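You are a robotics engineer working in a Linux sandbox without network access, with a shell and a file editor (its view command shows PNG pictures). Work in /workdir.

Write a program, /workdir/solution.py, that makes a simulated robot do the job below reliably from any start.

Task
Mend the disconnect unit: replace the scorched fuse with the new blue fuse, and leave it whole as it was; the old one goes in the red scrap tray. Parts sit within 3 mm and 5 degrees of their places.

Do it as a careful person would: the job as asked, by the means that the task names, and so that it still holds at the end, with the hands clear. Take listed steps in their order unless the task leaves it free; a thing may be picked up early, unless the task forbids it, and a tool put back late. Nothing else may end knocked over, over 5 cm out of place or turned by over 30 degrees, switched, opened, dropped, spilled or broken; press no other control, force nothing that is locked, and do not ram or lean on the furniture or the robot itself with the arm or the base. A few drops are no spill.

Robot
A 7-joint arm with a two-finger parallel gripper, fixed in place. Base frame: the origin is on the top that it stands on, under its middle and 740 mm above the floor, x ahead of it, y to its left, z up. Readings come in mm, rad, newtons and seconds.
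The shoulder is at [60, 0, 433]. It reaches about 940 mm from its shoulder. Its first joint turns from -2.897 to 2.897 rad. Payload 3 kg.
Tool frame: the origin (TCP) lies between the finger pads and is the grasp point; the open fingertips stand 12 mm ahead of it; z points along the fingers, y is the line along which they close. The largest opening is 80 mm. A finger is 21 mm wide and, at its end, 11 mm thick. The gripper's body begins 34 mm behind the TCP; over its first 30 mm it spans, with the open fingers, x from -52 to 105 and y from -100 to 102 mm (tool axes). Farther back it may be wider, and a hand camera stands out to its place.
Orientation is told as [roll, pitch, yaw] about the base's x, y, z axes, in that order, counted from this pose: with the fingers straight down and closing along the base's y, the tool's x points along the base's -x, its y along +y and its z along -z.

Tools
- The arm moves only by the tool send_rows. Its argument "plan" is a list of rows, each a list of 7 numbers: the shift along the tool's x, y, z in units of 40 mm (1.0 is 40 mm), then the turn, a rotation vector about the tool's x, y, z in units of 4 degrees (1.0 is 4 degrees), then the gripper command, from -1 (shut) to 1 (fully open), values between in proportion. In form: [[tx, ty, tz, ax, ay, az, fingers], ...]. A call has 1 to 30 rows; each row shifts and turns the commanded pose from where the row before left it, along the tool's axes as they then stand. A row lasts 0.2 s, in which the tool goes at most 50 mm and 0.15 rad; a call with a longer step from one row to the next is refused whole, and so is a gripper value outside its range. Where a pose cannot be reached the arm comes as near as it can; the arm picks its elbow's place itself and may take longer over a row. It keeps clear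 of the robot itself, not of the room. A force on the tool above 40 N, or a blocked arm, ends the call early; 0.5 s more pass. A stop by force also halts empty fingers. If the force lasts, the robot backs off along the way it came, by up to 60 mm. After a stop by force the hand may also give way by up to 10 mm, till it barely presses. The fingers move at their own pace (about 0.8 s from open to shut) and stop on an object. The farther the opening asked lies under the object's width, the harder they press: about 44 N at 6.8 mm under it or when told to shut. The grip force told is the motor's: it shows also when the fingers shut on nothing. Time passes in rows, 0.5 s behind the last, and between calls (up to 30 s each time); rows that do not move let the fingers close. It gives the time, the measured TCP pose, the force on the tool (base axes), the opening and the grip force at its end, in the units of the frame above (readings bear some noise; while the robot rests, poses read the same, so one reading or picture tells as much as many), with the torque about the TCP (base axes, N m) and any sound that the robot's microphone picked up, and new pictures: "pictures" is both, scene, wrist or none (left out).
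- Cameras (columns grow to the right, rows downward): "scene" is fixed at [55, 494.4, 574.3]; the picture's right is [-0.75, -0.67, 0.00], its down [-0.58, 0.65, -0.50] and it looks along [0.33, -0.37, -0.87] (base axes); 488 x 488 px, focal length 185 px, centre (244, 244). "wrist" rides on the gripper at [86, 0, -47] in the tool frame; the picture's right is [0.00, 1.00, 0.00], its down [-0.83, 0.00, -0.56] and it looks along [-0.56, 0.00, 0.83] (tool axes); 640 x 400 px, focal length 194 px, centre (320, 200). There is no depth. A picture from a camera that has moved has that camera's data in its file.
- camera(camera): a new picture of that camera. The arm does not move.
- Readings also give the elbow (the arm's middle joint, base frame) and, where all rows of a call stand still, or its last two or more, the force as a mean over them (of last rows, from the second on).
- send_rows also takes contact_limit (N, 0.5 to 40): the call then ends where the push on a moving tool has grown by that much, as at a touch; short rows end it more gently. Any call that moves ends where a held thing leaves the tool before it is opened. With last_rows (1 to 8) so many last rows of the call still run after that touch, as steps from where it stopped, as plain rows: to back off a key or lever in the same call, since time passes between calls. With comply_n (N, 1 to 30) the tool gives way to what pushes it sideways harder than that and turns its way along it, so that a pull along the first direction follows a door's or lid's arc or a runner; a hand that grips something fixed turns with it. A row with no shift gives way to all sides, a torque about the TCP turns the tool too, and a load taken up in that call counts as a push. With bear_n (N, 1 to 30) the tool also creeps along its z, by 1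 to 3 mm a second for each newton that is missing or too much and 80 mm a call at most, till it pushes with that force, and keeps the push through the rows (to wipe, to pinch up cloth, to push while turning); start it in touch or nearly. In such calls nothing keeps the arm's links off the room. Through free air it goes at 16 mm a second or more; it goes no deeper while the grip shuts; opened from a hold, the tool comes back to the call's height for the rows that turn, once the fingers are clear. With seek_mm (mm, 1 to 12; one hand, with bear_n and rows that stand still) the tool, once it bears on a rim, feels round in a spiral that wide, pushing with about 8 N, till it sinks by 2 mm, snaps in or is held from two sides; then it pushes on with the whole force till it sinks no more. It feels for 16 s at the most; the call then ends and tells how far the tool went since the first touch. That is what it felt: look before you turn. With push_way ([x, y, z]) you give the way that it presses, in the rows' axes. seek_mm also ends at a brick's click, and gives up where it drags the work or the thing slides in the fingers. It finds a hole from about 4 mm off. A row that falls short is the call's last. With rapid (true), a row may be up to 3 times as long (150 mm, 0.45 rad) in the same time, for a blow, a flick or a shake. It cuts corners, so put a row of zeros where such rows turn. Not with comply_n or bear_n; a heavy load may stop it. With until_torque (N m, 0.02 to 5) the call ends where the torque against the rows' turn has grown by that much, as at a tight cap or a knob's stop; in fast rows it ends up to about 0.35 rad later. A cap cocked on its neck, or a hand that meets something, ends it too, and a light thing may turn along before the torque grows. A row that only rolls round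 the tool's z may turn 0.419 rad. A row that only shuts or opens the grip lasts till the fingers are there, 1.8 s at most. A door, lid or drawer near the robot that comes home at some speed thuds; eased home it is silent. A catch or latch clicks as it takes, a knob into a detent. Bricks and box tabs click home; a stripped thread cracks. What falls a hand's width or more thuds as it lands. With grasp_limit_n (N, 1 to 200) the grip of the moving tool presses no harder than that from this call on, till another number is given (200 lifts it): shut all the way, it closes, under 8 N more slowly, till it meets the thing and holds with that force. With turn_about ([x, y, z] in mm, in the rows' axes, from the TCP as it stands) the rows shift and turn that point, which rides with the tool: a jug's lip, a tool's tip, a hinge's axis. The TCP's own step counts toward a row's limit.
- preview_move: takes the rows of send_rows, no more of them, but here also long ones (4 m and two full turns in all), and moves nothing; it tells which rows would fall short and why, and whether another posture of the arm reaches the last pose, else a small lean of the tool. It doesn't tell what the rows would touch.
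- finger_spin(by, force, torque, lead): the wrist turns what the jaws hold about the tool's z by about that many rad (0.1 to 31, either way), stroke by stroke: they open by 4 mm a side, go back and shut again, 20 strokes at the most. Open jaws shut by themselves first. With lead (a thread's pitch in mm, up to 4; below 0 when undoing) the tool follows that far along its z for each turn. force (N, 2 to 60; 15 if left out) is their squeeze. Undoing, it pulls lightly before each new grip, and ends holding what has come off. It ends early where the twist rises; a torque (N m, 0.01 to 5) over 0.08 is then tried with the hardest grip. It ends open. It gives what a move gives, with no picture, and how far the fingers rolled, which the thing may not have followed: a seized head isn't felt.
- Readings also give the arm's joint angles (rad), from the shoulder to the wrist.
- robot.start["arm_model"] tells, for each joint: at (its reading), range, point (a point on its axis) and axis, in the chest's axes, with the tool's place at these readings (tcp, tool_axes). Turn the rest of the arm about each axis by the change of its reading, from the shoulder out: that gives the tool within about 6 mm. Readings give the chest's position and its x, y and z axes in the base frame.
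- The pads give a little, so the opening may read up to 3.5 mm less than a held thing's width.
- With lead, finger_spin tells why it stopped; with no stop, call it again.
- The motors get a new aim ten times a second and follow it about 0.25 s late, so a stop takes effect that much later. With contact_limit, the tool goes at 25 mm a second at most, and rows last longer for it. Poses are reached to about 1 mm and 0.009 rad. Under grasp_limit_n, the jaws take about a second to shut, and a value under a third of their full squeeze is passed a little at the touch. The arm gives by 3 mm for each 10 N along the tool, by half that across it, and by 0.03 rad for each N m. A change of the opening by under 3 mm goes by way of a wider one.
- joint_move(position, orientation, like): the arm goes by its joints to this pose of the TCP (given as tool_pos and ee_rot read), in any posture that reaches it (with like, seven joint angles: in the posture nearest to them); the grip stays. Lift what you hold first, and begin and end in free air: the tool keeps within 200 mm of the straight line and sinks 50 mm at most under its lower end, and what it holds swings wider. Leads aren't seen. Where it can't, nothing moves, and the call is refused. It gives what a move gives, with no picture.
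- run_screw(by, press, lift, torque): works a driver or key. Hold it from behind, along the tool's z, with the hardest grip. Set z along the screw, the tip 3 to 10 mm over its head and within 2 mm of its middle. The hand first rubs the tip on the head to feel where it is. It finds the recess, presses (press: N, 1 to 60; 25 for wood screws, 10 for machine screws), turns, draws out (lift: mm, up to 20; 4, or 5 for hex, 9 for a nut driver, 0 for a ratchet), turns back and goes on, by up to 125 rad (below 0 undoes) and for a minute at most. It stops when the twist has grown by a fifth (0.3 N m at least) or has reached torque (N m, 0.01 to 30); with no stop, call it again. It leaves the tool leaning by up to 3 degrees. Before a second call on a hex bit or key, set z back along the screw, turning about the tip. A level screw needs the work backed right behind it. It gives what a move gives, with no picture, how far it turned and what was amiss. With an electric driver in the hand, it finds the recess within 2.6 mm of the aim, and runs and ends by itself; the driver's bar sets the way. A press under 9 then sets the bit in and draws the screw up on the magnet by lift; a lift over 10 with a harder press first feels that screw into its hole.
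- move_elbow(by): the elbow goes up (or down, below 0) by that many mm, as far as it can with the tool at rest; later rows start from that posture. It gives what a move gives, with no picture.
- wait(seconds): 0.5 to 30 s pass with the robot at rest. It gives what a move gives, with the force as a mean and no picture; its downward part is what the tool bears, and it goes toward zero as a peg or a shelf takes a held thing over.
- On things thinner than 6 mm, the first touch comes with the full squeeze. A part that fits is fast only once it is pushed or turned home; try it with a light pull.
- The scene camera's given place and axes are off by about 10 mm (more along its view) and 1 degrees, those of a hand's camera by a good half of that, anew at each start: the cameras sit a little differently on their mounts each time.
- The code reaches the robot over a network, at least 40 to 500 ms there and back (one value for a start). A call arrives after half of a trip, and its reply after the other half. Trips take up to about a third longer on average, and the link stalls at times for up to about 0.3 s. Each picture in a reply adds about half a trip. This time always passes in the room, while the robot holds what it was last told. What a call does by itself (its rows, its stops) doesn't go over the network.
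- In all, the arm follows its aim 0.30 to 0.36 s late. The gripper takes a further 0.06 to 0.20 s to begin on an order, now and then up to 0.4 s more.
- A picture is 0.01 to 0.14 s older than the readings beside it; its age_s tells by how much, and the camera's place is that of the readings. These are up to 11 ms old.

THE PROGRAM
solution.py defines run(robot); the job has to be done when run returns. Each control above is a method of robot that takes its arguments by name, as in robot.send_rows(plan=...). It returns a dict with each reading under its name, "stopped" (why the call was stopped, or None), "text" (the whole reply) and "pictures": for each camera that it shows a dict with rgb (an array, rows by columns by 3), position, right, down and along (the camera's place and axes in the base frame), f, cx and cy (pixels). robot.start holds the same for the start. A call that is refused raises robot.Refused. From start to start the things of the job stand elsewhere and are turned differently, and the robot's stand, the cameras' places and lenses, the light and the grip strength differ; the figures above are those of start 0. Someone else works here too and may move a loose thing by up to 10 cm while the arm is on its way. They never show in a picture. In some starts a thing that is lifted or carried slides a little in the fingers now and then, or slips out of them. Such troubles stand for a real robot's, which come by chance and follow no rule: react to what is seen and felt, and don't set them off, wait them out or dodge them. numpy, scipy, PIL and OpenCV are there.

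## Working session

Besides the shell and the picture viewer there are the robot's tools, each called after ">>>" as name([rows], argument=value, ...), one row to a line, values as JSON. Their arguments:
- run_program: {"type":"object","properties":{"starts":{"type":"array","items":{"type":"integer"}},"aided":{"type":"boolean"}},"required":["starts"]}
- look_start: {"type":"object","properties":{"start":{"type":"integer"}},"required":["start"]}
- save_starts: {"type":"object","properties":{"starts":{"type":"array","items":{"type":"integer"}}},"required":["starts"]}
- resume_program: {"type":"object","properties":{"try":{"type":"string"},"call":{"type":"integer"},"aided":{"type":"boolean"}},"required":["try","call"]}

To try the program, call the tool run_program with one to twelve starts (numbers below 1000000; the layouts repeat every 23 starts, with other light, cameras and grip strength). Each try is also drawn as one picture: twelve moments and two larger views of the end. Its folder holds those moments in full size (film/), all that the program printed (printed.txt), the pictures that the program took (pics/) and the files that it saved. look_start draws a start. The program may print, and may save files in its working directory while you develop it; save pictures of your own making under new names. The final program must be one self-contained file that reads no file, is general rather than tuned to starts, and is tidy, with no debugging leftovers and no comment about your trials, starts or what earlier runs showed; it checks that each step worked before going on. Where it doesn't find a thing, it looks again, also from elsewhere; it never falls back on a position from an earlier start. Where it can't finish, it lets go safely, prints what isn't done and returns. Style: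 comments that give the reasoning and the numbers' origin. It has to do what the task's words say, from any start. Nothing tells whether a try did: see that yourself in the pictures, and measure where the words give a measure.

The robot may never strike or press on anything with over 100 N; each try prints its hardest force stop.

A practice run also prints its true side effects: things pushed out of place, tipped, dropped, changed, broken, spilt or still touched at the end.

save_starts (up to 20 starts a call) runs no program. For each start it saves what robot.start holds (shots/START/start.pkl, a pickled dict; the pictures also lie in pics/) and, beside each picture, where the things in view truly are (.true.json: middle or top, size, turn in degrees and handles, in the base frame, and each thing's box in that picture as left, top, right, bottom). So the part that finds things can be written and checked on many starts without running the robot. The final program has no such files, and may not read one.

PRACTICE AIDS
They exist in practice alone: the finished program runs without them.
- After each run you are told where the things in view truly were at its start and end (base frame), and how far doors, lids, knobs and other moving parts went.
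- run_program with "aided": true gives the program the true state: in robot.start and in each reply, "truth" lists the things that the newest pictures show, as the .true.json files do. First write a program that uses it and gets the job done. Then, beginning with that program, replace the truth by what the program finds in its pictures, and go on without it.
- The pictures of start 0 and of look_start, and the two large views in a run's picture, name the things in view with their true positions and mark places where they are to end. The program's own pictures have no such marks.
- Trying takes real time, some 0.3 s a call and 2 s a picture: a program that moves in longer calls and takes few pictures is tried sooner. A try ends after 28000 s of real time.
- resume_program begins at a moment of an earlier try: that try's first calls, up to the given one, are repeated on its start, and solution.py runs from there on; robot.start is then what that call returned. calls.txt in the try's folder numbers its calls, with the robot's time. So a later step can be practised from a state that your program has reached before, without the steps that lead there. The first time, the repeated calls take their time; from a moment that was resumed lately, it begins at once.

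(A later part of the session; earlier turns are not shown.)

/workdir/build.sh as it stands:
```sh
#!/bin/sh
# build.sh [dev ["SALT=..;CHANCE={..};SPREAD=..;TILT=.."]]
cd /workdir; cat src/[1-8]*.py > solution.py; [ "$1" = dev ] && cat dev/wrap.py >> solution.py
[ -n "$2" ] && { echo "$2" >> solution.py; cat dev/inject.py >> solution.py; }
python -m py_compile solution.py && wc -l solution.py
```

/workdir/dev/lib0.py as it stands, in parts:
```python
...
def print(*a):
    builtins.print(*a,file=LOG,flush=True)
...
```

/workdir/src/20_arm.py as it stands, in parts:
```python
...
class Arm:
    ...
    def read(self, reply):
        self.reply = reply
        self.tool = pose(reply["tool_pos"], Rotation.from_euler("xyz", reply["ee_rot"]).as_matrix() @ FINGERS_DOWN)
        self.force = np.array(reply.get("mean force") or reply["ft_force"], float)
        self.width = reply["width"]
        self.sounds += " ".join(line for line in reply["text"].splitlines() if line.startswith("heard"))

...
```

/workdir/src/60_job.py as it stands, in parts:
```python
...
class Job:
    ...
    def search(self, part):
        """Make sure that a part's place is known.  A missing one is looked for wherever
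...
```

```bash
cd /workdir; cat src/60_job.py
```

```text
# ----------------------------------------------------------------------- job

HIGH = 400.0        # tool height above everything on the table
CARRY = 70.0        # height of a carried part's underside, 20 mm over the housing
# Tool positions and turns in the unit's frame from which the table is seen.
SURVEY = ((0, -40, 320, 1.57), (200, 60, 320, 1.57), (40, 60, 320, 0))
CLOSE = ((0, 30, 140, 1.57), (0, 0, 170, 0))
# Where a fallen part lies, seen from the tool, in the three views that locate it.
ROUND = ((0, 0), (80, 65), (80, -65))
SLID = (0, 0.3, 8, 0, 0, 0)     # slack of a part that slides down between flat pads


def levelled(place, z):
    return flat(*place[:2, 3], z, heading(place))


def within(distance, spot):
    return lambda point: np.linalg.norm(point[:2] - spot[:2]) < distance


class Job:
    def __init__(self, robot):
        self.arm = Arm(robot)
        self.bench = None
        self.held = None        # the part in the fingers,
        self.in_hand = None     # its pose in the tool frame,
        self.grasp = None       # and how it was taken
        self.missed = []        # tool poses at which a grasp failed
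        self.nudges = itertools.cycle(((1.5, 0), (-1.5, 0), (0, 1.5), (0, -1.5), (3, 0), (-3, 0)))

    # ---- moving

    def move(self, *goals, **options):
        """A move that notices when the held part is gone."""
        arrived = self.arm.move(*goals, **options)
        if self.held and self.arm.width < 0.4 * width_of(self.grasp):
            part, self.held = self.held, None
            self.bench.lose(part, self.arm.tool @ self.in_hand)
            self.arm.fingers(width_of(self.grasp) + self.grasp.spare)
            raise Mishap(f"the {part.name} slipped out of the fingers")
        return arrived

    def room(self, aim):
        if self.held:       # a part may slide down by several mm on the way
            return self.bench.room(aim, self.arm.width, apply(flat(z=6) @ self.in_hand, self.held.points))
        return self.bench.room(aim, self.arm.opening)

    def route(self, goal):
        """Up, across and down, at the least height that clears everything; None if none does."""
        now = self.arm.aim
        for z in np.arange(max(now.position[2], goal.position[2]), HIGH + 60, 12):
            if all(self.room(aim) > 10 for aim in self.arm.way(now.at_height(z).eased(), goal.at_height(z).eased(), 30)):
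                corners = now.climb(z) + goal.climb(z)[::-1]
                return [b for a, b in zip(corners, corners[1:]) if apart(a.matrix, b.matrix) > 0.1] or [goal]
        return None

    def travel(self, goal, **options):
        """Go by a free route.  If the arm is stopped all the same, that place and the goal are shunned."""
        stops = self.route(goal)
        if not stops:
            raise Trouble("there is no free way for the arm")
        if not self.move(*stops, pace=25 if self.held else 40, far=True, **options):
            self.bench.bumps += [self.arm.tool, goal.matrix]
            self.arm.retreat()
            raise Mishap("the arm was stopped on its way")

    def look_from(self, stands):
        """A view from the first of these poses that is free, or else from here."""
        stand = next((aim for aim in stands if self.room(aim) > 15 and self.route(aim)), None)
        if stand:
            self.travel(stand, settle=2, look=True)
        return self.arm.view()

    def back_out(self):
        """Away along the fingers, slowly while they are beside something."""
        start = self.arm.aim
        self.move(start.back(35).eased(), pace=8)
        self.move(start.back(LOOK).eased(), pace=25, settle=2, look=True)

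    def above(self, frame, u, v, z, yaw):
        return Aim.within_stops(frame @ flat(u, v, z, yaw) @ pose(axes=FINGERS_DOWN)).eased()

    # ---- looking

    def is_gone(self, part, place, reach):
        return part.shape.is_gone(self.arm.view(), place, reach, self.bench.solids(skip=part))

    def find_unit(self):
        """Look out over the table, first the way that the arm points."""
        arm = self.arm
        ahead = polar(arm.position)[1]
        arm.fingers(OPEN)
        for swing in (0, -0.8, 0.8, -1.6, 1.6, -2.4):
            bearing = np.clip(ahead + swing, -1.8, 1.8)     # further round stands the camera's pole
            arm.move(arm.aim.at_height(HIGH), Aim(around(350, bearing, HIGH), bearing), far=True, settle=2, look=True)
            if self.calibrate():
                return
            arm.mount, arm.gains = np.zeros(6), np.ones(3)
        raise Trouble("the disconnect unit is nowhere to be seen")

    def calibrate(self):
        """Balance the colours on the lid's grey, and fit its pose and the camera's mount
        together, to views from far and near and with the hand turned.  Each view is
        first fitted by itself, since the earlier ones cannot yet foretell it."""
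        arm, views, lid = self.arm, [], None
        z = LID.seat[2, 3]
        for stand in (None,) + SURVEY + CLOSE:
            if stand and not arm.move(self.above(levelled(lid, 0), *stand), far=True, settle=2, look=True):
                return False
            view = arm.view()
            where = within(120, lid[:3, 3]) if stand else lambda point: 200 < polar(point)[0] < 850
            found, merit = LID.shape.find([view], z, where, (10, 10, 10, 0.02, 0.02, 0.1))
            if merit < 0.6:
                return False
            if not stand:
                arm.gains = LID_GREY / view.colour_at(apply(found, filling(box(100, 50, (10, 10)), 8)))
            views.append(view)
            lid = LID.shape.fit(views, lid if stand else levelled(found, z), LEVEL, (2, 2, 1.5),
                                (6, 6, 8, 0.012, 0.012, 0.012), found)
        if LID.shape.support(views, lid) < 0.7:
            return False
        self.bench = Bench(levelled(lid, 0))
        self.bench.update(views[1:1 + len(SURVEY)], (TRAY, NEW_FUSE) + SPARES)
        self.bench.chart(views[1:1 + len(SURVEY)])
        return True

    def survey(self, shift=0):
        """Look at the whole table again."""
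        bench = self.bench
        views = [self.look_from(self.above(bench.unit, u + aside, v, z, yaw) for aside in (shift, 0, 60, -60))
                 for u, v, z, yaw in reversed(SURVEY)]
        bench.update(views, {TRAY, NEW_FUSE, LID, PLUG, *SPARES} - bench.seated - bench.fallen - {self.held})
        bench.chart(views)
        return views

    def search(self, part):
        """Make sure that a part's place is known.  A missing one is looked for wherever
        its paint shows, the nearest to its last place first, and then from other sides."""
        bench = self.bench
        for shift, side in ((0, 0), (-100, np.pi / 2), (100, -np.pi / 2), (0, np.pi)):
            if part in bench.places:
                return
            views = self.survey(shift)
            last = apply(bench.last.get(part, bench.unit), part.middle)
            # The last place itself comes after the paint that is within 140 mm of it.
            spots = sorted([last, *filter(bench.is_vacant, part.shape.spots(views))],
                           key=lambda spot: 140 if spot is last else np.linalg.norm((spot - last)[:2]))
            for spot in spots[:4]:
                if part not in bench.places and part is not TRAY and not self.held:
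                    self.locate(part, spot, side)
            bench.chart(views)
        if part not in bench.places:
            raise Trouble(f"the {part.name} is nowhere to be seen")

    def locate(self, part, spot, side):
        """Find how a part lies near a spot, from three close views."""
        bench = self.bench
        frames = [flat(*spot[:2], np.clip(spot[2], 20, 70), heading(bench.unit) + side + yaw)
                  for yaw in (0, np.pi / 2, -np.pi / 2, np.pi)]
        views = [self.look_from(self.above(frame, ahead, aside, z, 0) for z in range(125, 350, 30) for frame in frames)
                 for ahead, aside in ROUND]
        near = within(140, spot)
        place = part.find_fallen(views, lambda point: near(point) and bench.is_vacant(point))
        if place is not None:
            bench.record(part, place)

    def sight(self, part):
        """Find a part in the present view, near where it should be."""
        believed = self.bench.forget(part)
        place, merit, near = None, 0, within(130, apply(believed, part.shape.anchor))
        if lean_of(believed) < 0.01:
            place, merit = part.shape.find([self.arm.view()], believed[2, 3],
                                           lambda point: near(point) and self.bench.is_vacant(point + UP * 8))
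        if merit < (0.3 if part is TRAY else 0.5):
            # One view can only confirm a part that is half hidden or does not stand upright.
            if self.is_gone(part, believed, 3):
                return False
            place = believed
        self.bench.record(part, place)
        return True

    def held_as_usual(self):
        """Upright, by the proper grip and deep enough for pressing it home."""
        off = inverse(self.held.usual_hold) @ self.in_hand
        return angle_between(off, np.eye(4)) < 0.06 and abs(off[0, 3]) < 18 and off[2, 3] > -13

    def check_hold(self):
        """Measure how far the part has slid down.  False if it has moved in some other way."""
        if not self.held_as_usual():
            return False
        shape, view = self.held.shape, self.arm.view()
        places = [shape.fit([view], view.tool @ self.in_hand @ flat(z=-slid), SLID, (6, 3, 2)) for slid in (0, 4, 8, 12)]
        supports = [shape.support([view], place, 1.5) for place in places]
        if max(supports) > 0.5:
            self.in_hand[2, 3] = (inverse(view.tool) @ places[np.argmax(supports)])[2, 3]
        return max(supports) > 0.5 and self.held_as_usual()

    # ---- taking

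    def grasp_for(self, part):
        for grasp in grasps(self.bench, part, self.bench.places[part]):
            if all(apart(aim_of(grasp).matrix, tool) > 3 for tool in self.missed) and has_room(self.bench, part, grasp):
                self.arm.opening = width_of(grasp) + grasp.spare
                return grasp
        raise Trouble(f"there is no room for the fingers at the {part.name}")

    def approach(self, part):
        """Hover just over the part with open fingers.  Someone may have moved a
        loose one, so it is sighted again until it stays where the grasp was planned."""
        bench = self.bench
        loose = part not in bench.seated
        for _ in range(8):
            self.search(part)
            planned = bench.places[part]
            self.travel(aim_of(self.grasp_for(part)).back(LOOK).eased(), settle=2, look=loose)
            if loose and not (self.sight(part) and apart(planned, bench.places[part]) < 10):
                continue
            planned, grasp = bench.places[part], self.grasp_for(part)
            if apart(aim_of(grasp).back(LOOK).eased().matrix, self.arm.aim.matrix) > 20:
                continue
            # The fingertips stop about 8 mm over the part.
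            if not self.move(aim_of(grasp).back(28).eased(), pace=15, settle=2, look=loose):
                self.back_out()
                self.survey()
                raise Mishap(f"the hand met something over the {part.name}")
            if not (loose and self.is_gone(part, planned, 5)):
                return grasp
        raise Trouble(f"the {part.name} can't be located")

    def take(self, part):
        """Grip a part and draw it straight up, slowly while clips may hold it."""
        arm, bench = self.arm, self.bench
        grasp = self.grasp = self.approach(part)
        aim = aim_of(grasp)
        # The back of a finger may meet something on the last bit; 8 mm of bite will do.
        arrived = (self.move(arm.trimmed(aim), pace=3, contact_limit=8, settle=1)
                   or np.linalg.norm(arm.position - aim.position) < grasp.bite - 8)
        if arrived:
            arm.fingers(0)
        place = bench.forget(part)
        # The pads give by up to 1 mm; 4 mm tell a fuse's side from its top.  Rolled fingers hold it askew.
        excess, slack = arm.width + 0.5 - width_of(grasp), 5 if part is OLD_FUSE else 2.5
        if not (arrived and -slack < excess < slack + grasp.bite * abs(grasp.roll) and arm.width > 2):
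            bench.lose(part, place)
            self.missed.append(aim.matrix)
            arm.fingers(width_of(grasp) + grasp.spare)
            self.back_out()
            raise Mishap(f"the fingers missed the {part.name}")
        # The pads turn the part square to themselves and centre it.
        held = squared(inverse(arm.tool) @ place, grasp.axis, np.array([0, 1, 0]), grasp.block.mean(0))
        held[1, 3] -= apply(held, grasp.block.mean(0))[1]
        self.held, self.in_hand = part, held @ flat(yaw=np.pi * (part is not LID and held[1, 1] < -0.9))
        # Clips let go at up to 20 N.
        if not self.move(arm.aim.shifted(UP * (part.entry + 6)), pace=2, contact_limit=32):
            bench.lose(part, self.release())
            raise Mishap(f"the {part.name} does not come off")
        rise = max(CARRY - part.underside(arm.tool @ self.in_hand), 10)
        self.move(arm.aim.shifted(UP * rise).eased(), pace=12, settle=2, look=True)
        self.check_hold()

    # ---- putting down

    def release(self):
        """Let go, and give the pose in which the part was left."""
        self.arm.relax()
        place, opening, self.held = self.arm.tool @ self.in_hand, self.release_opening(), None
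        self.arm.fingers(opening)
        self.back_out()
        return place

    def release_opening(self):
        return width_of(self.grasp) + min(self.grasp.spare, 10 if self.held is OLD_FUSE else 18)

    def set_down(self, aim):
        """Lower the part to an aim and let go.  None, with the part lifted again,
        if it stands on something before; a slide in the fingers accounts for 12 mm."""
        if self.move(aim.shifted(UP * 20), pace=12, contact_limit=6):
            self.move(aim.shifted(-UP * 4), pace=2, contact_limit=3)
        if self.arm.position[2] < aim.position[2] + 12:
            return self.release()
        self.move(aim.shifted(UP * CARRY).eased(), pace=10)
        return None

    def park(self):
        """Put the held part on the table, leaving room for the lid and round the blue fuse."""
        part, bench, keep_free = self.held, self.bench, []
        if NEW_FUSE in bench.places:
            keep_free.append((bench.places[NEW_FUSE], box(45, 45, 50)))
        if LID in bench.seated and (plan := plan_parking(bench, LID, LID.usual_hold, 32, keep_free)):
            keep_free.append((plan[1], box(120, 70, 50)))
        for _ in range(3):
            if plan := plan_parking(bench, part, self.in_hand, self.release_opening(), keep_free):
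                aim, lying = plan
                self.travel(aim.shifted(UP * CARRY).eased(), settle=2)
                if (left := self.set_down(aim)) is not None:
                    bench.places[part] = part.at_rest(left)
                    if lean_of(left) > 0.2 or not self.sight(part):
                        bench.lose(part, left)
                    return
                keep_free.append((lying, box(30, 30, 50)))
            if part is LID:
                return self.lay_back()
            self.survey()
        raise Trouble(f"there is no room on the table for the {part.name}")

    def lay_back(self):
        """Lay the lid loosely on the unit, where it can be gripped anew and does not block the view."""
        aim = Aim.within_stops(self.bench.unit @ LID.seat @ inverse(self.in_hand))
        self.travel(aim.shifted(UP * 30), settle=2)
        if (left := self.set_down(aim)) is None:
            raise Trouble("the lid can't be put down")
        self.bench.lose(LID, left)

    def scrap(self):
        """Lay the held fuse in the tray, which someone may have moved."""
        bench = self.bench
        for _ in range(6):
            self.search(TRAY)
            planned = bench.places[TRAY]
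            aim = plan_scrapping(bench, self.in_hand, self.release_opening())
            self.travel(aim.back(140).eased(), settle=2, look=True)
            if not (self.sight(TRAY) and apart(planned, bench.places[TRAY]) < 10):
                continue
            self.travel(aim.shifted(UP * CARRY).eased())
            if (left := self.set_down(aim)) is not None:
                floor = bench.places[TRAY][2, 3] + 4
                bench.places[OLD_FUSE] = flat(z=floor) @ OLD_FUSE.at_rest(left)
                if not self.sight(OLD_FUSE):
                    bench.lose(OLD_FUSE, left)
                return
            bench.forget(TRAY)
        raise Trouble("the scorched fuse can't be laid in the tray")

    def press(self, aim):
        """Push the held part down till it snaps in.  Clips take up to 15 N; only
        a part that is all but home gets up to 24 N.  The hand follows where the
        seat pushes it aside, by two thirds of what the arm gives."""
        arm = self.arm
        unloaded = arm.force
        self.move(arm.trimmed(aim).shifted(-UP * 2), pace=1.5, contact_limit=7)
        self.move(settle=3)
        for _ in range(20):
            short, (*aside, push) = arm.position[2] - aim.position[2], arm.force - unloaded
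            if "snap" in arm.sounds or push > (24 if short < 3.5 else 15):
                break
            self.move(arm.aim.shifted(np.r_[0.1 * np.array(aside), -1.2]), settle=3)
        return "snap" in arm.sounds

    def seat(self):
        """Press the held part into its seat; if it stands on the rim, try just
        beside.  A part that is held badly is parked, to be gripped anew."""
        part, arm, bench = self.held, self.arm, self.bench
        home = bench.unit @ part.seat

        def aim_for(place, above=0.0):
            return Aim.within_stops(flat(z=above) @ place @ inverse(self.in_hand))

        if not self.held_as_usual():
            return self.park()
        self.travel(aim_for(home, max(CARRY - home[2, 3], 30)), settle=2)
        arm.sounds = ""
        for attempt in range(3):
            target = home @ flat(*next(self.nudges) if attempt else ())
            self.move(aim_for(target, part.entry + 12), pace=6, settle=2, look=True, contact_limit=8)
            if not self.check_hold():
                break
            self.move(arm.trimmed(aim_for(target, part.entry + 4)), pace=3, settle=4, contact_limit=8)
            if self.press(aim_for(target)):
                self.release()
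                if self.is_gone(part, home, 2.5):
                    bench.lose(part, home)
                    raise Mishap(f"the {part.name} is not in its seat")
                bench.places[part] = home
                bench.seated.add(part)
                return
        self.move(aim_for(home, max(CARRY - home[2, 3], 30)), pace=6)
        self.park()

    # ---- the steps

    def shift(self, part, put, done):
        """Take a part and put it somewhere until it is seen to be there."""
        for _ in range(6):
            if self.held:
                self.park()
            self.search(part)
            if done(part):
                return
            self.take(part)
            put()
        raise Trouble(f"the {part.name} can't be got to its place")

    def persist(self, step, *arguments):
        """Do a step, beginning again after each mishap.  Where there seems to be
        no way on, the table may have changed, so it is surveyed first."""
        patience, stuck = 12, False
        while True:
            try:
                if stuck and self.bench:
                    self.bench.bumps.clear()
                    if self.held is not LID:
                        self.survey()
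                return step(*arguments)
            except (Mishap, Trouble) as trouble:
                stuck = isinstance(trouble, Trouble)
                patience -= 5 if stuck else 1
                if patience <= 0:
                    raise
                print(f"{str(trouble).capitalize()}; trying again.")

    def is_parked(self, part):
        """Upright on the table."""
        return self.bench.places[part][2, 3] < 1 and lean_of(self.bench.places[part]) < 0.01

    def is_scrapped(self, part):
        """Inside the tray's walls, and not standing over them by much."""
        self.search(TRAY)
        points = apply(inverse(self.bench.places[TRAY]) @ self.bench.places[part], part.points)
        return (np.abs(points).max(0) < (82, 52, 48)).all()

    def is_seated(self, part):
        return part in self.bench.seated

    def withdraw(self):
        """Put down whatever is still held, and take the hand clear."""
        arm = self.arm
        try:
            if self.held:
                self.park()
        except (Trouble, Mishap):
            if self.held:
                arm.move(arm.aim.at_height(15), pace=5, contact_limit=4)
                self.release()
        arm.move(arm.aim.at_height(max(arm.aim.position[2], 250)).eased())


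def run(robot):
    job = Job(robot)
    steps = [("find the unit", job.find_unit),
             ("find the blue fuse", job.search, NEW_FUSE),
             ("pull the service plug", job.shift, PLUG, job.park, job.is_parked),
             ("take the lid off", job.shift, LID, job.park, job.is_parked),
             ("scrap the scorched fuse", job.shift, OLD_FUSE, job.scrap, job.is_scrapped),
             ("fit the blue fuse", job.shift, NEW_FUSE, job.seat, job.is_seated),
             ("put the lid back", job.shift, LID, job.seat, job.is_seated),
             ("put the service plug back", job.shift, PLUG, job.seat, job.is_seated)]
    try:
        while steps:
            job.persist(*steps[0][1:])
            steps.pop(0)
    except (Trouble, Mishap, robot.Refused) as trouble:
        print(f"Stopped: {trouble}.  Not done: {'; '.join(step[0] for step in steps)}.")
    job.withdraw()
```

```bash
cd /workdir; sleep 240; cat /tmp/bash_jobs.1000/8dff4f0c434e/rc 2>/dev/null; wc -l /tmp/ff_old.txt /tmp/ff_new.txt; python3 - <<'E'
o=open('/tmp/ff_old.txt').read().splitlines(); n=open('/tmp/ff_new.txt').read().splitlines()
import re
def k(l):
    if 'none' in l: return 'none'
    m=re.search(r'err ([\d.]+)',l)
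    if not m: return 'untold'
    return 'ok' if float(m.group(1))<3 else 'off'
from collections import Counter
print(Counter((k(a),k(b)) for a,b in zip(o,n)))
for a,b in zip(o,n):
    if k(a)!=k(b) or k(b)=='off': print(a,' | ',' '.join(b.split()[4:]))
E
```

```text
0
  161 /tmp/ff_old.txt
  161 /tmp/ff_new.txt
  322 total
Counter({('ok', 'ok'): 103, ('none', 'none'): 30, ('none', 'ok'): 12, ('off', 'off'): 5, ('untold', 'untold'): 4, ('off', 'ok'): 2, ('ok', 'none'): 2, ('ok', 'off'): 2, ('none', 'off'): 1})
023_start10 11 service_ d4 none 5s  |  m 0.78 err 0.9 tilt 1/0 5s
023_start5 59 service_ d5 none 13s  |  m 0.92 err 1.4 tilt 109/109 12s
023_start5 78 service_ d7 m 0.07 err 14.4 tilt 20/109 15s  |  m 0.84 err 1.3 tilt 109/109 11s
028_start28 14 scorched d3 none 19s  |  m 0.50 err 2.8 tilt 161/177 23s
028_start28 17 scorched d32 m 0.73 err 0.9 tilt 173/177 23s  |  none 19s
028_start28 27 scorched d1 m 0.51 err 4.0 tilt 0/180 29s  |  m 0.51 err 4.0 tilt 180/180 29s
033_start58 13 lid d80 m 0.74 err 3.9 tilt 28/28 4s  |  m 0.78 err 3.7 tilt 28/28 5s
033_start58 31 lid d80 m 0.80 err 3.8 tilt 28/28 5s  |  m 0.78 err 3.9 tilt 28/28 5s
033_start58 40 lid d80 m 0.81 err 3.7 tilt 28/28 10s  |  m 0.81 err 3.7 tilt 28/28 11s
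033_start58 67 lid d80 m 0.74 err 3.8 tilt 28/28 4s  |  m 0.74 err 3.8 tilt 28/28 5s
038_start61 24 scorched d4 m 0.73 err 0.8 tilt 93/90 25s  |  none 19s
038_start63 19 service_ d8 m 0.69 err 1.2 tilt 110/109 8s  |  m 0.23 err 9.1 tilt 103/109 7s
038_start64 23 scorched d3 none 29s  |  m 0.76 err 1.4 tilt 137/135 25s
038_start64 34 scorched d1 m 0.59 err 3.3 tilt 88/135 19s  |  m 0.72 err 1.2 tilt 139/135 22s
038_start68 35 scorched d2 m 0.69 err 0.8 tilt 82/81 25s  |  m 0.50 err 3.5 tilt 56/81 22s
038_start68 83 service_ d38 none 0s  |  m 0.66 err 0.8 tilt 109/109 8s
038_start68 86 service_ d37 none 0s  |  m 0.46 err 3.7 tilt 90/109 13s
038_start68 92 service_ d34 none 0s  |  m 0.77 err 0.7 tilt 109/109 6s
038_start69 58 blue_fus d46 none 0s  |  m 0.50 err 0.4 tilt 180/180 21s
038_start69 64 blue_fus d15 none 0s  |  m 0.76 err 0.5 tilt 180/180 12s
038_start69 67 blue_fus d46 none 0s  |  m 0.58 err 0.6 tilt 180/180 8s
038_start69 73 blue_fus d46 none 0s  |  m 0.68 err 1.0 tilt 180/180 10s
038_start69 79 blue_fus d46 none 0s  |  m 0.77 err 0.5 tilt 180/180 11s
038_start69 88 blue_fus d46 none 0s  |  m 0.53 err 0.4 tilt 180/180 13s
```

```bash
cd /workdir; cp -r src /tmp/src_v7; cat dev/inject.py; cat dev/stat.py; ./build.sh dev "SALT=11;CHANCE={'service plug':.7,'lid':.3,'scorched fuse':.4,'blue fuse':.5};SPREAD=35;TILT=1.3"; wc -l solution.py
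```

```text
# ===== injected drops =====
_take=Job.take; _INJ=dict(rng=None,n=0)
def _t(self,part):
    if _INJ['rng'] is None:
        _INJ['rng']=np.random.default_rng(int(abs(self.arm.robot.start['tool_pos'][0])*10+abs(self.arm.robot.start['ft_force'][0])*1000)+SALT); _INJ['done']=set()
    rng=_INJ['rng']; was=part in self.bench.seated; key=(part,was)
    _take(self,part)
    if key in _INJ['done'] or not (was or _ST.get('put')=='seat'): return
    _INJ['done'].add(key)
    if rng.random()>CHANCE.get(part.name,0): return
    arm=self.arm; way=rng.uniform(0,6.28); a=arm.aim
    off=np.r_[rng.normal(0,SPREAD*(0.3 if part is LID else 1),2),0]
    tilt=turn(UP*way)@(rng.uniform(0,0.1 if part is LID else TILT),0,0)
    goal=Aim(a.position+off+UP*rng.uniform(-5,15),a.yaw+rng.normal(0,0.05 if part is LID else 0.15),tilt)
    for k in range(20):
        if self.room(goal)>-4 and self.bench.room(goal,60)>6 and goal.back(45).reachable(): break
        goal=goal.shifted(UP*2)._replace(tilt=goal.tilt*0.8)
    _log('INJECT',part.name,off,np.degrees(goal.tilt),goal.position[2]); self.move(goal,pace=20,settle=1)
    w=arm.width; arm.opening=w+14; arm.follow([],settle=5); arm.move(arm.aim.back(45).eased(),pace=20); arm.opening=0; arm.follow([],settle=4); self.move(settle=1)
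Job.take=_t
_shift=Job.shift
def _s(self,part,put,done): _ST['put']='seat' if done.__name__=='is_seated' else 'x'; return _shift(self,part,put,done)
Job.shift=_s
# compact digest of dev logs: stat.py RUNPREFIX
import sys,glob,re
for run in sorted(glob.glob(f'/workdir/runs/{sys.argv[1]}_*'),key=lambda r:int(r.split('start')[-1])):
    out=[]; cur="-"; T=[]
    def flush():
        if len(T)>1:
            xs=[t[0] for t in T]; zs=[t[1] for t in T]
            if max(xs)-min(xs)>1.9 or max(zs)-min(zs)>1.9: out.append(f'slide {cur}: '+' '.join(f'({x:.0f},{z:.0f},{t})' for x,z,t in T))
        T.clear()
    for l in open(run+'/log.txt'):
        m=re.search(r'c\d+ +take (.*)',l)
        if m: flush(); cur=m.group(1)
        m=re.search(r"T \(array\(\[ *(\S+), +(\S+), +(\S+) *\]\), (\d+)",l)
        if m: T.append((float(m.group(1)),float(m.group(3)),int(m.group(4))))
        if 'left the tool' in l: out.append(f'DROP {cur} at '+l[:12]+l[l.rindex('w '):].strip())
        elif 'passed its limit' in l or 'out of reach' in l: out.append('STOP '+l[:12]+cur)
        elif 'EXC' in l and (not out or l.split('EXC')[1].strip()[:60] not in out[-1]): out.append(l[:12]+l.split('EXC')[1].strip()[:60])
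        elif 'INJECT' in l or 'blocked' in l or ('left at' in l and 'lean 0 ' not in l and 'lean 1 ' not in l) or 'find_fallen' in l or '-> at' in l or ('-> cost' in l and 'cost 0 ' not in l and 'cost 1 ' not in l and 'cost 2 ' not in l and 'cost 3 ' not in l): out.append(l[:12]+re.sub(' +',' ',l[12:].strip())[:150])
        elif '-> False' in l: out.append(l[:12]+cur+l.split('->')[1].rstrip()[:70])
    flush(); print(run[-11:],l.strip()[:50]); [print('    ',o) for o in out]
1628 solution.py
1628 solution.py
```

>>> run_program(starts=[60,68,69,72,63,64,70,71], aided=true)

```text
start 60: the program ran to its end; ended at 846 s after 264 calls; force stops 0; side effects: none; picture: runs/039_start60/film.png
truly, at the start (base frame, mm): blue fuse middle [706.0, 354.0, 15.0], turned 76.0 degrees; grey lid middle [537.0, 141.0, 61.0], turned 45.0 degrees; orange service plug middle [605.0, 173.0, 63.0], turned 45.0 degrees; red scrap tray top [415.0, 234.0, 4.0], turned 42.0 degrees; red scrap tray middle [415.0, 234.0, 18.0], turned 42.0 degrees
truly, at the end (base frame, mm): grey lid middle [537.0, 141.0, 61.0], turned 45.0 degrees; orange service plug middle [605.0, 173.0, 63.0], turned 45.0 degrees; scorched fuse middle [414.0, 231.0, 19.0], turned 41.0 degrees; red scrap tray top [415.0, 234.0, 4.0], turned 42.0 degrees; yellow fuse middle [742.0, 276.0, 15.0], turned 45.0 degrees; red scrap tray middle [415.0, 234.0, 18.0], turned 42.0 degrees; green fuse middle [629.0, 389.0, 15.0], turned 45.0 degrees; leaflet middle [358.0, 490.0, 133.0], turned 59.0 degrees
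The service plug slipped out of the fingers; trying again.
The blue fuse slipped out of the fingers; trying again.

start 68: the program ran to its end; ended at 1085 s after 174 calls; force stops 0; side effects: none; picture: runs/039_start68/film.png
truly, at the start (base frame, mm): blue fuse middle [383.0, 183.0, 15.0], turned -23.0 degrees; grey lid middle [361.0, 318.0, 61.0], turned 45.0 degrees; orange service plug middle [428.0, 350.0, 63.0], turned 45.0 degrees; red scrap tray top [245.0, 416.0, 4.0], turned 42.0 degrees
truly, at the end (base frame, mm): blue fuse middle [383.0, 183.0, 15.0], turned -23.0 degrees; grey lid middle [75.0, 366.0, 17.0], turned 105.0 degrees; orange service plug middle [481.0, 485.0, 23.0], turned 45.0 degrees; scorched fuse middle [328.0, 326.0, 25.0], turned 46.0 degrees; red scrap tray top [245.0, 416.0, 4.0], turned 42.0 degrees; red scrap tray middle [245.0, 416.0, 18.0], turned 42.0 degrees; green fuse middle [453.0, 566.0, 15.0], turned 45.0 degrees; yellow fuse middle [566.0, 453.0, 15.0], turned 45.0 degrees; leaflet middle [180.0, 677.0, 133.0], turned 32.0 degrees
The service plug slipped out of the fingers; trying again.
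The scorched fuse slipped out of the fingers; trying again.
The scorched fuse can't be located; trying again.
The scorched fuse can't be located; trying again.
Stopped: the scorched fuse can't be located.  Not done: scrap the scorched fuse; fit the blue fuse; put the lid back; put the service plug back.

start 69: the program ran to its end; ended at 1324 s after 400 calls; force stops 0; side effects: none; picture: runs/039_start69/film.png
truly, at the start (base frame, mm): blue fuse middle [97.0, 572.0, 15.0], turned -117.0 degrees; grey lid middle [130.0, 380.0, 61.0], turned 90.0 degrees; orange service plug middle [155.0, 450.0, 63.0], turned 90.0 degrees; red scrap tray top [-4.0, 353.0, 4.0], turned 95.0 degrees; leaflet middle [-284.0, 294.0, 133.0], turned 73.0 degrees; red scrap tray middle [-4.0, 353.0, 18.0], turned 95.0 degrees; green fuse middle [20.0, 620.0, 15.0], turned 90.0 degrees
truly, at the end (base frame, mm): grey lid middle [130.0, 380.0, 61.0], turned 90.0 degrees; orange service plug middle [155.0, 450.0, 63.0], turned 90.0 degrees; scorched fuse middle [-2.0, 352.0, 19.0], turned 95.0 degrees; red scrap tray top [-4.0, 353.0, 4.0], turned 95.0 degrees; yellow fuse middle [180.0, 620.0, 15.0], turned 90.0 degrees; red scrap tray middle [-4.0, 353.0, 18.0], turned 95.0 degrees; green fuse middle [20.0, 620.0, 15.0], turned 90.0 degrees
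The service plug slipped out of the fingers; trying again.
The service plug slipped out of the fingers; trying again.
The lid slipped out of the fingers; trying again.
The blue fuse slipped out of the fingers; trying again.
The service plug slipped out of the fingers; trying again.
The hand met something over the service plug; trying again.
The service plug slipped out of the fingers; trying again.

start 72: the program ran to its end; ended at 797 s after 242 calls; force stops 0; side effects: none; picture: runs/039_start72/film.png
truly, at the start (base frame, mm): blue fuse middle [195.0, 715.0, 15.0], turned -3.0 degrees; grey lid middle [230.0, 480.0, 61.0], turned 90.0 degrees; orange service plug middle [255.0, 550.0, 63.0], turned 90.0 degrees; red scrap tray top [83.0, 374.0, 4.0], turned 98.0 degrees
truly, at the end (base frame, mm): grey lid middle [230.0, 480.0, 61.0], turned 90.0 degrees; orange service plug middle [255.0, 550.0, 63.0], turned 90.0 degrees; scorched fuse middle [85.0, 375.0, 17.0], turned 97.0 degrees; red scrap tray top [83.0, 374.0, 4.0], turned 98.0 degrees; yellow fuse middle [280.0, 720.0, 15.0], turned 90.0 degrees; green fuse middle [120.0, 720.0, 15.0], turned 90.0 degrees; red scrap tray middle [83.0, 374.0, 18.0], turned 98.0 degrees; leaflet middle [-144.0, 497.0, 133.0], turned 103.0 degrees
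The scorched fuse slipped out of the fingers; trying again.
The scorched fuse slipped out of the fingers; trying again.
The service plug slipped out of the fingers; trying again.
The arm was stopped on its way; trying again.
The arm was stopped on its way; trying again.
The arm was stopped on its way; trying again.
The arm was stopped on its way; trying again.

start 63: the program ran to its end; ended at 1158 s after 293 calls; force stops 0; side effects: none; picture: runs/039_start63/film.png
truly, at the start (base frame, mm): blue fuse middle [616.0, -157.0, 15.0], turned -1.0 degrees; grey lid middle [380.0, -180.0, 61.0], turned 0.0 degrees; orange service plug middle [450.0, -205.0, 63.0], turned 0.0 degrees; red scrap tray top [265.0, -28.0, 4.0], turned 0.0 degrees; leaflet middle [442.0, 159.0, 133.0], turned 0.0 degrees; green fuse middle [620.0, -70.0, 15.0], turned 0.0 degrees; red scrap tray middle [265.0, -28.0, 18.0], turned 0.0 degrees; yellow fuse middle [620.0, -230.0, 15.0], turned 0.0 degrees
truly, at the end (base frame, mm): grey lid middle [380.0, -180.0, 61.0], turned 0.0 degrees; orange service plug middle [450.0, -205.0, 63.0], turned 0.0 degrees; scorched fuse middle [267.0, -29.0, 19.0], turned -180.0 degrees; red scrap tray top [265.0, -28.0, 4.0], turned 0.0 degrees; yellow fuse middle [620.0, -230.0, 15.0], turned 0.0 degrees; green fuse middle [620.0, -70.0, 15.0], turned 0.0 degrees; red scrap tray middle [265.0, -28.0, 18.0], turned 0.0 degrees; leaflet middle [442.0, 159.0, 133.0], turned 0.0 degrees
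The service plug slipped out of the fingers; trying again.
The scorched fuse slipped out of the fingers; trying again.
The fingers missed the scorched fuse; trying again.
The fingers missed the scorched fuse; trying again.

start 64: the program ran to its end; ended at 1455 s after 332 calls; force stops 1, the hardest at 40 N; side effects: none; picture: runs/039_start64/film.png
truly, at the start (base frame, mm): blue fuse middle [332.0, 726.0, 15.0], turned 147.0 degrees; grey lid middle [330.0, 380.0, 61.0], turned 90.0 degrees; orange service plug middle [355.0, 450.0, 63.0], turned 90.0 degrees; red scrap tray top [162.0, 349.0, 4.0], turned 94.0 degrees; red scrap tray middle [162.0, 349.0, 18.0], turned 94.0 degrees; green fuse middle [220.0, 620.0, 15.0], turned 90.0 degrees; yellow fuse middle [380.0, 620.0, 15.0], turned 90.0 degrees; leaflet middle [-33.0, 460.0, 133.0], turned 86.0 degrees
truly, at the end (base frame, mm): grey lid middle [330.0, 380.0, 61.0], turned 90.0 degrees; orange service plug middle [355.0, 450.0, 63.0], turned 90.0 degrees; scorched fuse middle [158.0, 355.0, 17.0], turned 96.0 degrees; red scrap tray top [162.0, 349.0, 4.0], turned 94.0 degrees; yellow fuse middle [380.0, 620.0, 15.0], turned 90.0 degrees; green fuse middle [219.0, 620.0, 15.0], turned 91.0 degrees; red scrap tray middle [162.0, 349.0, 18.0], turned 94.0 degrees; leaflet middle [-33.0, 460.0, 133.0], turned 86.0 degrees
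The scorched fuse slipped out of the fingers; trying again.
The fingers missed the scorched fuse; trying again.
The fingers missed the scorched fuse; trying again.
The scorched fuse does not come off; trying again.
The fingers missed the scorched fuse; trying again.
The fingers missed the scorched fuse; trying again.
The blue fuse slipped out of the fingers; trying again.
The service plug slipped out of the fingers; trying again.

start 70: the program ran to its end; ended at 373 s after 108 calls; force stops 0; side effects: none; picture: runs/039_start70/film.png
truly, at the start (base frame, mm): blue fuse middle [374.0, 443.0, 15.0], turned -98.0 degrees; grey lid middle [431.0, 247.0, 61.0], turned 45.0 degrees; orange service plug middle [499.0, 279.0, 63.0], turned 45.0 degrees; red scrap tray top [244.0, 239.0, 4.0], turned 46.0 degrees
truly, at the end (base frame, mm): blue fuse middle [374.0, 443.0, 15.0], turned -98.0 degrees; grey lid middle [426.0, 610.0, 17.0], turned 15.0 degrees; orange service plug middle [561.0, 422.0, 23.0], turned 136.0 degrees; scorched fuse middle [377.0, 227.0, 27.0], turned 43.0 degrees; red scrap tray top [244.0, 239.0, 4.0], turned 46.0 degrees; red scrap tray middle [244.0, 239.0, 18.0], turned 46.0 degrees; leaflet middle [83.0, 431.0, 133.0], turned 40.0 degrees; green fuse middle [523.0, 495.0, 15.0], turned 45.0 degrees; yellow fuse middle [636.0, 382.0, 15.0], turned 45.0 degrees
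The service plug slipped out of the fingers; trying again.
The scorched fuse slipped out of the fingers; trying again.
The arm was stopped on its way; trying again.
The arm was stopped on its way; trying again.
The arm was stopped on its way; trying again.
The arm was stopped on its way; trying again.
The arm was stopped on its way; trying again.
The arm was stopped on its way; trying again.
The arm was stopped on its way; trying again.
The arm was stopped on its way; trying again.
The arm was stopped on its way; trying again.
The arm was stopped on its way; trying again.
Stopped: the arm was stopped on its way.  Not done: scrap the scorched fuse; fit the blue fuse; put the lid back; put the service plug back.

start 71: the program ran to its end; ended at 1177 s after 341 calls; force stops 0; side effects: none; picture: runs/039_start71/film.png
truly, at the start (base frame, mm): blue fuse middle [587.0, 445.0, 15.0], turned 47.0 degrees; grey lid middle [431.0, 247.0, 61.0], turned 45.0 degrees; orange service plug middle [499.0, 279.0, 63.0], turned 45.0 degrees; red scrap tray top [296.0, 340.0, 4.0], turned 25.0 degrees; yellow fuse middle [636.0, 382.0, 15.0], turned 45.0 degrees; red scrap tray middle [296.0, 340.0, 18.0], turned 25.0 degrees
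truly, at the end (base frame, mm): grey lid middle [431.0, 247.0, 61.0], turned 45.0 degrees; orange service plug middle [499.0, 279.0, 63.0], turned -135.0 degrees; scorched fuse middle [296.0, 339.0, 19.0], turned 25.0 degrees; red scrap tray top [296.0, 340.0, 4.0], turned 25.0 degrees; yellow fuse middle [637.0, 382.0, 15.0], turned 45.0 degrees; green fuse middle [523.0, 495.0, 15.0], turned 45.0 degrees; red scrap tray middle [296.0, 340.0, 18.0], turned 25.0 degrees
The service plug slipped out of the fingers; trying again.
The service plug slipped out of the fingers; trying again.
The fingers missed the service plug; trying again.
```

```bash
cd /workdir; python3 dev/stat.py 039 | cut -c1-220 | awk '/start(68|70|72)/{p=1} /start(60|63|64|69|71)/{p=0} p' | head -120
```

```text
039_start68 1085.2 c174  end; real 1890 cpu 686
       84.5 c22  INJECT service plug [-50.34 1.04 0. ] [ 2.63 -33.9 0. ] 108.82722646556559
      153.0 c40  find_fallen support 0.37
      153.0 c40  -> at [57. -6. 66.] False
      168.7 c43  find_fallen support 0.78
      168.7 c43  -> at [ 23. 22. 133.] [51.4 0.1 52. -0.7 1.5 -4.7] truth-est [-0.3 0. 2. ] yaw 0.7 tilt 0 vs 2
      210.3 c56  -> True [204.3 32. 38.2 -0. -1.6 0. ] lean 2 left at 0
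      270.2 c80  INJECT scorched fuse [-4.56 20.35 0. ] [22.9 -0.43 0. ] 92.55246132591567
      349.8 c101 find_fallen support 0.53
      349.8 c101 -> at [-20. 24. 55.] [-17.4 28.3 0. -0. 0. 1.5] truth-est [-0.2 0.5 10. ] yaw -0.5 tilt 10 vs 0
      610.9 c119 Trouble("the scorched fuse can't be located")
039_start70 373.1 c108  end; real 652 cpu 148
       78.1 c19  INJECT service plug [-33.99 -0.86 0. ] [-4.73 6.9 0. ] 116.01139402149538
      136.9 c34  find_fallen support 0.57
      136.9 c34  -> at [ 66. -12. 78.] [41.9 -3.8 70.5 4.9 64.6 -8.1] truth-est [-0.3 -0.1 0.8] yaw 0.3 tilt 67 vs 65
      152.3 c36  -> cost 22 w 14.0 spare 18 roll 0 tool in part [ -7. -0. 45.5 0. -30.3 -0. ]
      161.6 c40  service plug False hold [-15.4  -0.   -5.5  -0.   30.3   0. ] truth-est [-0.8  0.5
      183.3 c49  -> True [216. 23.4 45.3 23.8 -23.8 87.7] lean 30 left at 0
      240.3 c71  INJECT scorched fuse [-29.4 -8.75 0. ] [ -6.32 -28.2 0. ] 98.50068417735517
     STOP  255.5 c78  scorched fuse
      257.9 c79  Mishap('the arm was stopped on its way')
     STOP  259.7 c80  scorched fuse
      262.4 c81  Mishap('the arm was stopped on its way')
     STOP  264.1 c82  scorched fuse
      266.7 c83  Mishap('the arm was stopped on its way')
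     STOP  269.7 c85  scorched fuse
      272.4 c86  Mishap('the arm was stopped on its way')
     STOP  275.5 c88  scorched fuse
      278.2 c89  Mishap('the arm was stopped on its way')
     STOP  281.3 c91  scorched fuse
      284.0 c92  Mishap('the arm was stopped on its way')
     STOP  287.1 c94  scorched fuse
      289.6 c95  Mishap('the arm was stopped on its way')
     STOP  292.8 c97  scorched fuse
      295.5 c98  Mishap('the arm was stopped on its way')
     STOP  298.6 c100 scorched fuse
      301.3 c101 Mishap('the arm was stopped on its way')
     STOP  334.6 c103 scorched fuse
      336.6 c104 Mishap('the arm was stopped on its way')
     STOP  369.6 c106 scorched fuse
      372.2 c107 Mishap('the arm was stopped on its way')
039_start72 797.4 c242  end; real 1168 cpu 277
      159.0 c46  scorched fuse False hold [-0.3  0.   1.   0.   0.  -0. ] truth-est [  0.3   0.6 -18
      172.8 c51  scorched fuse False [-105.9  147.6   25.     0.     0.     7.5] lean 0 False
     DROP scorched fuse at  178.1 c52  w 0.0 z 318.1
      180.7 c53  Mishap('the scorched fuse slipped out of the fingers')
      233.0 c62  find_fallen support 0.78
      233.0 c62  -> at [36. 82. 32.] [ 40.6 67.4 13. -89.6 -9.9 9.9] truth-est [-0.1 -0. 1. ] yaw 0.4 tilt 90 vs 90
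      263.2 c65  -> cost 37 w 50.0 spare 18 roll 0 tool in part [ 0. -16.1 23.6 60.8 60.8 -74.3]
     DROP scorched fuse at  273.5 c69  w 0.2 z 98.8
      276.1 c70  Mishap('the scorched fuse slipped out of the fingers')
      341.8 c85  find_fallen support 0.80
      341.8 c85  -> at [53. 90. 18.] [ 55.1 75.1 13. -89.2 -14.4 14.4] truth-est [ 0.8 -0. 0.4] yaw -0.3 tilt 90 vs 90
      369.1 c88  -> cost 34 w 50.0 spare 18 roll 0 tool in part [ -0. -17. 18.7 60.8 60.8 -74.3]
      379.6 c92  scorched fuse False hold [ 15.1  -0.    1.4 -60.8 -60.8  74.3] truth-est [0.1 0.3 0
      530.9 c160 INJECT service plug [ 15.68 -22.55 0. ] [ 6.47 -2.29 0. ] 129.1916678308403
      598.5 c181 find_fallen support 0.86
      598.5 c181 -> at [-160. -8. 36.] [-187.1 -21.5 28.9 -31.7 94.9 27.3] truth-est [0.2 0.2 1.3] yaw -0.6 tilt 99 vs 99
      614.1 c184 -> cost 60 w 14.0 spare 5 roll 0 tool in part [-27.6 0. 41.2 -0. -64.4 0. ]
      624.8 c188 service plug False hold [-24.6   0.   -4.5   0.   64.4   0. ] truth-est [-0.4 -0.5
     STOP  635.7 c190 service plug
      637.7 c191 Mishap('the arm was stopped on its way')
     STOP  642.4 c192 service plug
      644.6 c193 Mishap('the arm was stopped on its way')
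     STOP  648.1 c194 service plug
      650.2 c195 Mishap('the arm was stopped on its way')
     STOP  653.9 c196 service plug
      656.1 c197 Mishap('the arm was stopped on its way')
      677.5 c204 -> True [-214.5 -88. 51.1 0. -50. -0. ] lean 50 left at 14
      732.0 c219 find_fallen support 0.98
      732.0 c219 -> at [-209. -88. -2.] [-195.6 -89.2 0. 0. -0. -0.1] truth-est [ 0.6 0.3 -0. ] yaw 0.1
```

```bash
cd /workdir; cat dev/v.py; cat dev/wrap.py
```

```text
# helpers for v###.pkl views of dev runs
import pickle,glob,sys,os,numpy as np,cv2
exec(''.join(open(f).read() for f in sorted(glob.glob('/workdir/src/[1-8]*.py'))))
np.set_printoptions(precision=2,suppress=True,linewidth=200)
class A: pass
PARTS={p.name:p for p in (LID,PLUG,TRAY,NEW_FUSE,OLD_FUSE)+SPARES}
NAMES={'lid':'grey lid','service plug':'orange service plug','scrap tray':'red scrap tray'}
def lv(path):
    d=pickle.load(open(path,'rb')); a=A(); a.tool,a.width,a.mount=d['tool'],d['width'],d['mount']; a.gains=d.get('gains',np.ones(3))
    v=View(a,d['pic']); v.d=d; v.path=path; return v
def L(run,n): return lv(f'/workdir/runs/{run}/v{n:03d}.pkl')
def tr(v,part):
    for t in v.d['truth']:
        if t['name']==NAMES.get(part.name,part.name): return t
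def dd(a,b):
    d=inverse(a)@b; return np.r_[d[:3,3],Rotation.from_matrix(d[:3,:3]).as_rotvec(degrees=True)].round(1)
def crop(v,box=(220,130,420,330),s=3,over=()):
    x0,y0,x1,y1=box
    im=cv2.resize(v.rgb.astype(np.uint8)[y0:y1,x0:x1],None,fx=s,fy=s,interpolation=cv2.INTER_CUBIC)
    for shape,place,col in over:
        idx=shape.outline(v,place)
        for p in (v.pixels(apply(place,shape.points[idx]))-(x0,y0))*s: cv2.circle(im,(int(p[0]),int(p[1])),1,col,-1)
    return im
def mont(ims,cols,out='/workdir/my/a.png',labels=None):
    h=max(i.shape[0] for i in ims); w=max(i.shape[1] for i in ims); rows=-(-len(ims)//cols)
    M=np.zeros((rows*h,cols*w,3),np.uint8)
    for k,i in enumerate(ims):
        i=np.ascontiguousarray(i)
        if labels: cv2.putText(i,str(labels[k]),(3,14),0,0.45,(255,255,0),1)
        M[k//cols*h:k//cols*h+i.shape[0],k%cols*w:k%cols*w+i.shape[1]]=i
    cv2.imwrite(out,M[...,::-1])
def wire(im,v,place,blocks,box_,s,col):
    for b in blocks:
        c=corners(b); px=(v.pixels(apply(place,c))-np.array(box_[:2]))*s
        for i in range(8):
            for j in range(i):
                if (c[i]!=c[j]).sum()==1: cv2.line(im,tuple(px[i].round().astype(int).tolist()),tuple(px[j].round().astype(int).tolist()),col,1)

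# ===== development wrapper =====
import pickle as _pk, traceback as _tb, time as _tm
_LOG=open('log.txt','w'); _TRUTH={}; _ST=dict(n=0,calls=0,ind=0,job=None,t=0)
np.set_printoptions(precision=2,suppress=True,linewidth=220)
def _log(*a): print('%6.1f c%-3d'%(_ST['t'],_ST['calls']),' '*_ST['ind'],*a,file=_LOG,flush=True)
_NAMES={'lid':'grey lid','service plug':'orange service plug','scrap tray':'red scrap tray'}
def _d(a,b):
    d=inverse(a)@b; return np.r_[d[:3,3],Rotation.from_matrix(d[:3,:3]).as_rotvec(degrees=True)].round(1)
def _err(part,place):
    t=_TRUTH.get(_NAMES.get(part.name,part.name))
    if t is None or place is None: return ''
    mid=apply(place,part.middle); e=(np.array(t['centre'])-mid)@place[:3,:3]
    return f"truth-est {e.round(1)} yaw {((t['yaw']-np.degrees(heading(place))+90)%180-90):.1f}"+(f" tilt {t['tilt']} vs {np.degrees(lean_of(place)):.0f}" if t['tilt'] or lean_of(place)>0.02 else '')
def _intool(j):
    t=_TRUTH.get(_NAMES.get(j.held.name,j.held.name))
    return t and (apply(inverse(j.arm.tool),t['centre']).round(1),t['tilt'])
_read=Arm.read
def _r(self,reply):
    _read(self,reply); _ST['t']=reply['time']
    if reply is not self.robot.start: _ST['calls']+=1
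    if reply.get('pictures') and 'truth' in reply: _TRUTH.clear(); _TRUTH.update({t['name']:t for t in reply['truth']})
    ex=[l for l in reply['text'].splitlines() if l.startswith('heard') or 'out of reach' in l]
    if reply['stopped'] or ex: _log('!',reply['stopped'] and reply['stopped'][:110],ex,'F',self.force,'w',self.width,'z',self.position[2])
Arm.read=_r
_view=Arm.view
def _v(self):
    v=_view(self); j=_ST['job']
    if _ST.get('seen')==_ST['calls']: return v
    _ST['n']+=1; _ST['seen']=_ST['calls']
    pic=dict(self.reply['pictures']['wrist']); 
    _pk.dump(dict(pic=pic,tool=self.tool,width=self.width,truth=list(_TRUTH.values()),mount=self.mount,gains=self.gains,held=j.held and j.held.name,in_hand=j.in_hand,unit=j.bench and j.bench.unit,
      places=j.bench and {p.name:m for p,m in j.bench.places.items()}),open('v%03d.pkl'%_ST['n'],'wb'))
    _log('view',_ST['n'],'drift %.2f'%self.drift(),'miss',_d(self.aim.matrix,self.tool)); return v
Arm.view=_v
def _trace(cls,name,after=None):
    f=getattr(cls,name)
    def g(self,*a,**k):
        _log(name,*[x.name for x in a if isinstance(x,Part)]); _ST['ind']+=2
        try:
            pre=getattr(self,'in_hand',None); pre=None if pre is None else pre.copy(); r=f(self,*a,**k)
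            if after: _log('->',*after(self,r,pre,*a))
            return r
        except (Mishap,Trouble) as e: _log('EXC',repr(e)); raise
        finally: _ST['ind']-=2
    setattr(cls,name,g)
def _pl(j): return [f"\n            {p.name} {_d(j.bench.unit,m)[[0,1,2,5]]} {_err(p,m)}" for p,m in j.bench.places.items() if p not in j.bench.seated] if j.bench else []
_trace(Job,'calibrate',lambda j,r,pre:[r,j.arm.mount[:3],np.degrees(j.arm.mount[3:]),j.bench and _err(LID,j.bench.places[LID])]+_pl(j))
_trace(Job,'survey',lambda j,r,pre,*a:_pl(j))
_trace(Job,'sight',lambda j,r,pre,p:[r,r and _d(j.bench.unit,j.bench.places[p]),_err(p,j.bench.places.get(p))])
_trace(Job,'check_hold',lambda j,r,pre:[r,'hold',_d(j.held.usual_hold,j.in_hand),_err(j.held,j.arm.tool@j.in_hand),'w',j.arm.width,'T',_intool(j)])
_trace(Job,'press',lambda j,r,pre,aim,*a:[r,'short',(j.arm.position-aim.position).round(1),'F',j.arm.force])
_trace(Job,'set_down',lambda j,r,pre,aim:[r is not None,_d(j.bench.unit,aim.matrix@pose(axes=FINGERS_DOWN)),'lean %.0f'%np.degrees(np.linalg.norm(aim.tilt)),r is not None and 'left at %.0f'%np.degrees(lean_of(r))])
_trace(Job,'locate',lambda j,r,pre,p,spot,side:['at',apply(inverse(j.bench.unit),spot).round(),p in j.bench.places and _d(j.bench.unit,j.bench.places[p]),_err(p,j.bench.places.get(p))])
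_trace(Job,'approach',lambda j,r,pre,p:['cost %.0f'%r.cost,'w',width_of(r),'spare',r.spare,'roll',r.roll,'tool in part',_d(j.bench.places[p],r.tool@pose(axes=FINGERS_DOWN))])
for _n in 'take','park','lay_back','scrap','seat','release','withdraw': _trace(Job,_n)
_ig=Shape.is_gone
def _g(self,view,place,reach,solids):
    m=self.edges(view,place,reach); r=_ig(self,view,place,reach,solids); _log('gone' if r else 'there',len(m[0]),'of',m[3]); return r
Shape.is_gone=_g
_ff=Shape.find_fallen
def _f(self,*a):
    r=_ff(self,*a); _log('find_fallen support %.2f'%r[1]); return r
Shape.find_fallen=_f
_re=Arm.straighten
def _e(self):
    t=self.drift(); q=np.array(self.reply['joint angles']); t0=_ST['t']; r=_re(self)
    if t>0.35: _log('straighten %.2f -> %.2f'%(t,self.drift()),r,'%.1fs'%(_ST['t']-t0),q,_d(self.aim.matrix,self.tool))
    return r
Arm.straighten=_e
_init=Job.__init__
def _i(self,robot): _ST['job']=self; _init(self,robot)
Job.__init__=_i
_run=run
def run(robot):
    t=_tm.time(); c=_tm.process_time()
    try: _run(robot)
    except Exception: _log(_tb.format_exc()); raise
    _log('end; real %.0f cpu %.0f'%(_tm.time()-t,_tm.process_time()-c))
```

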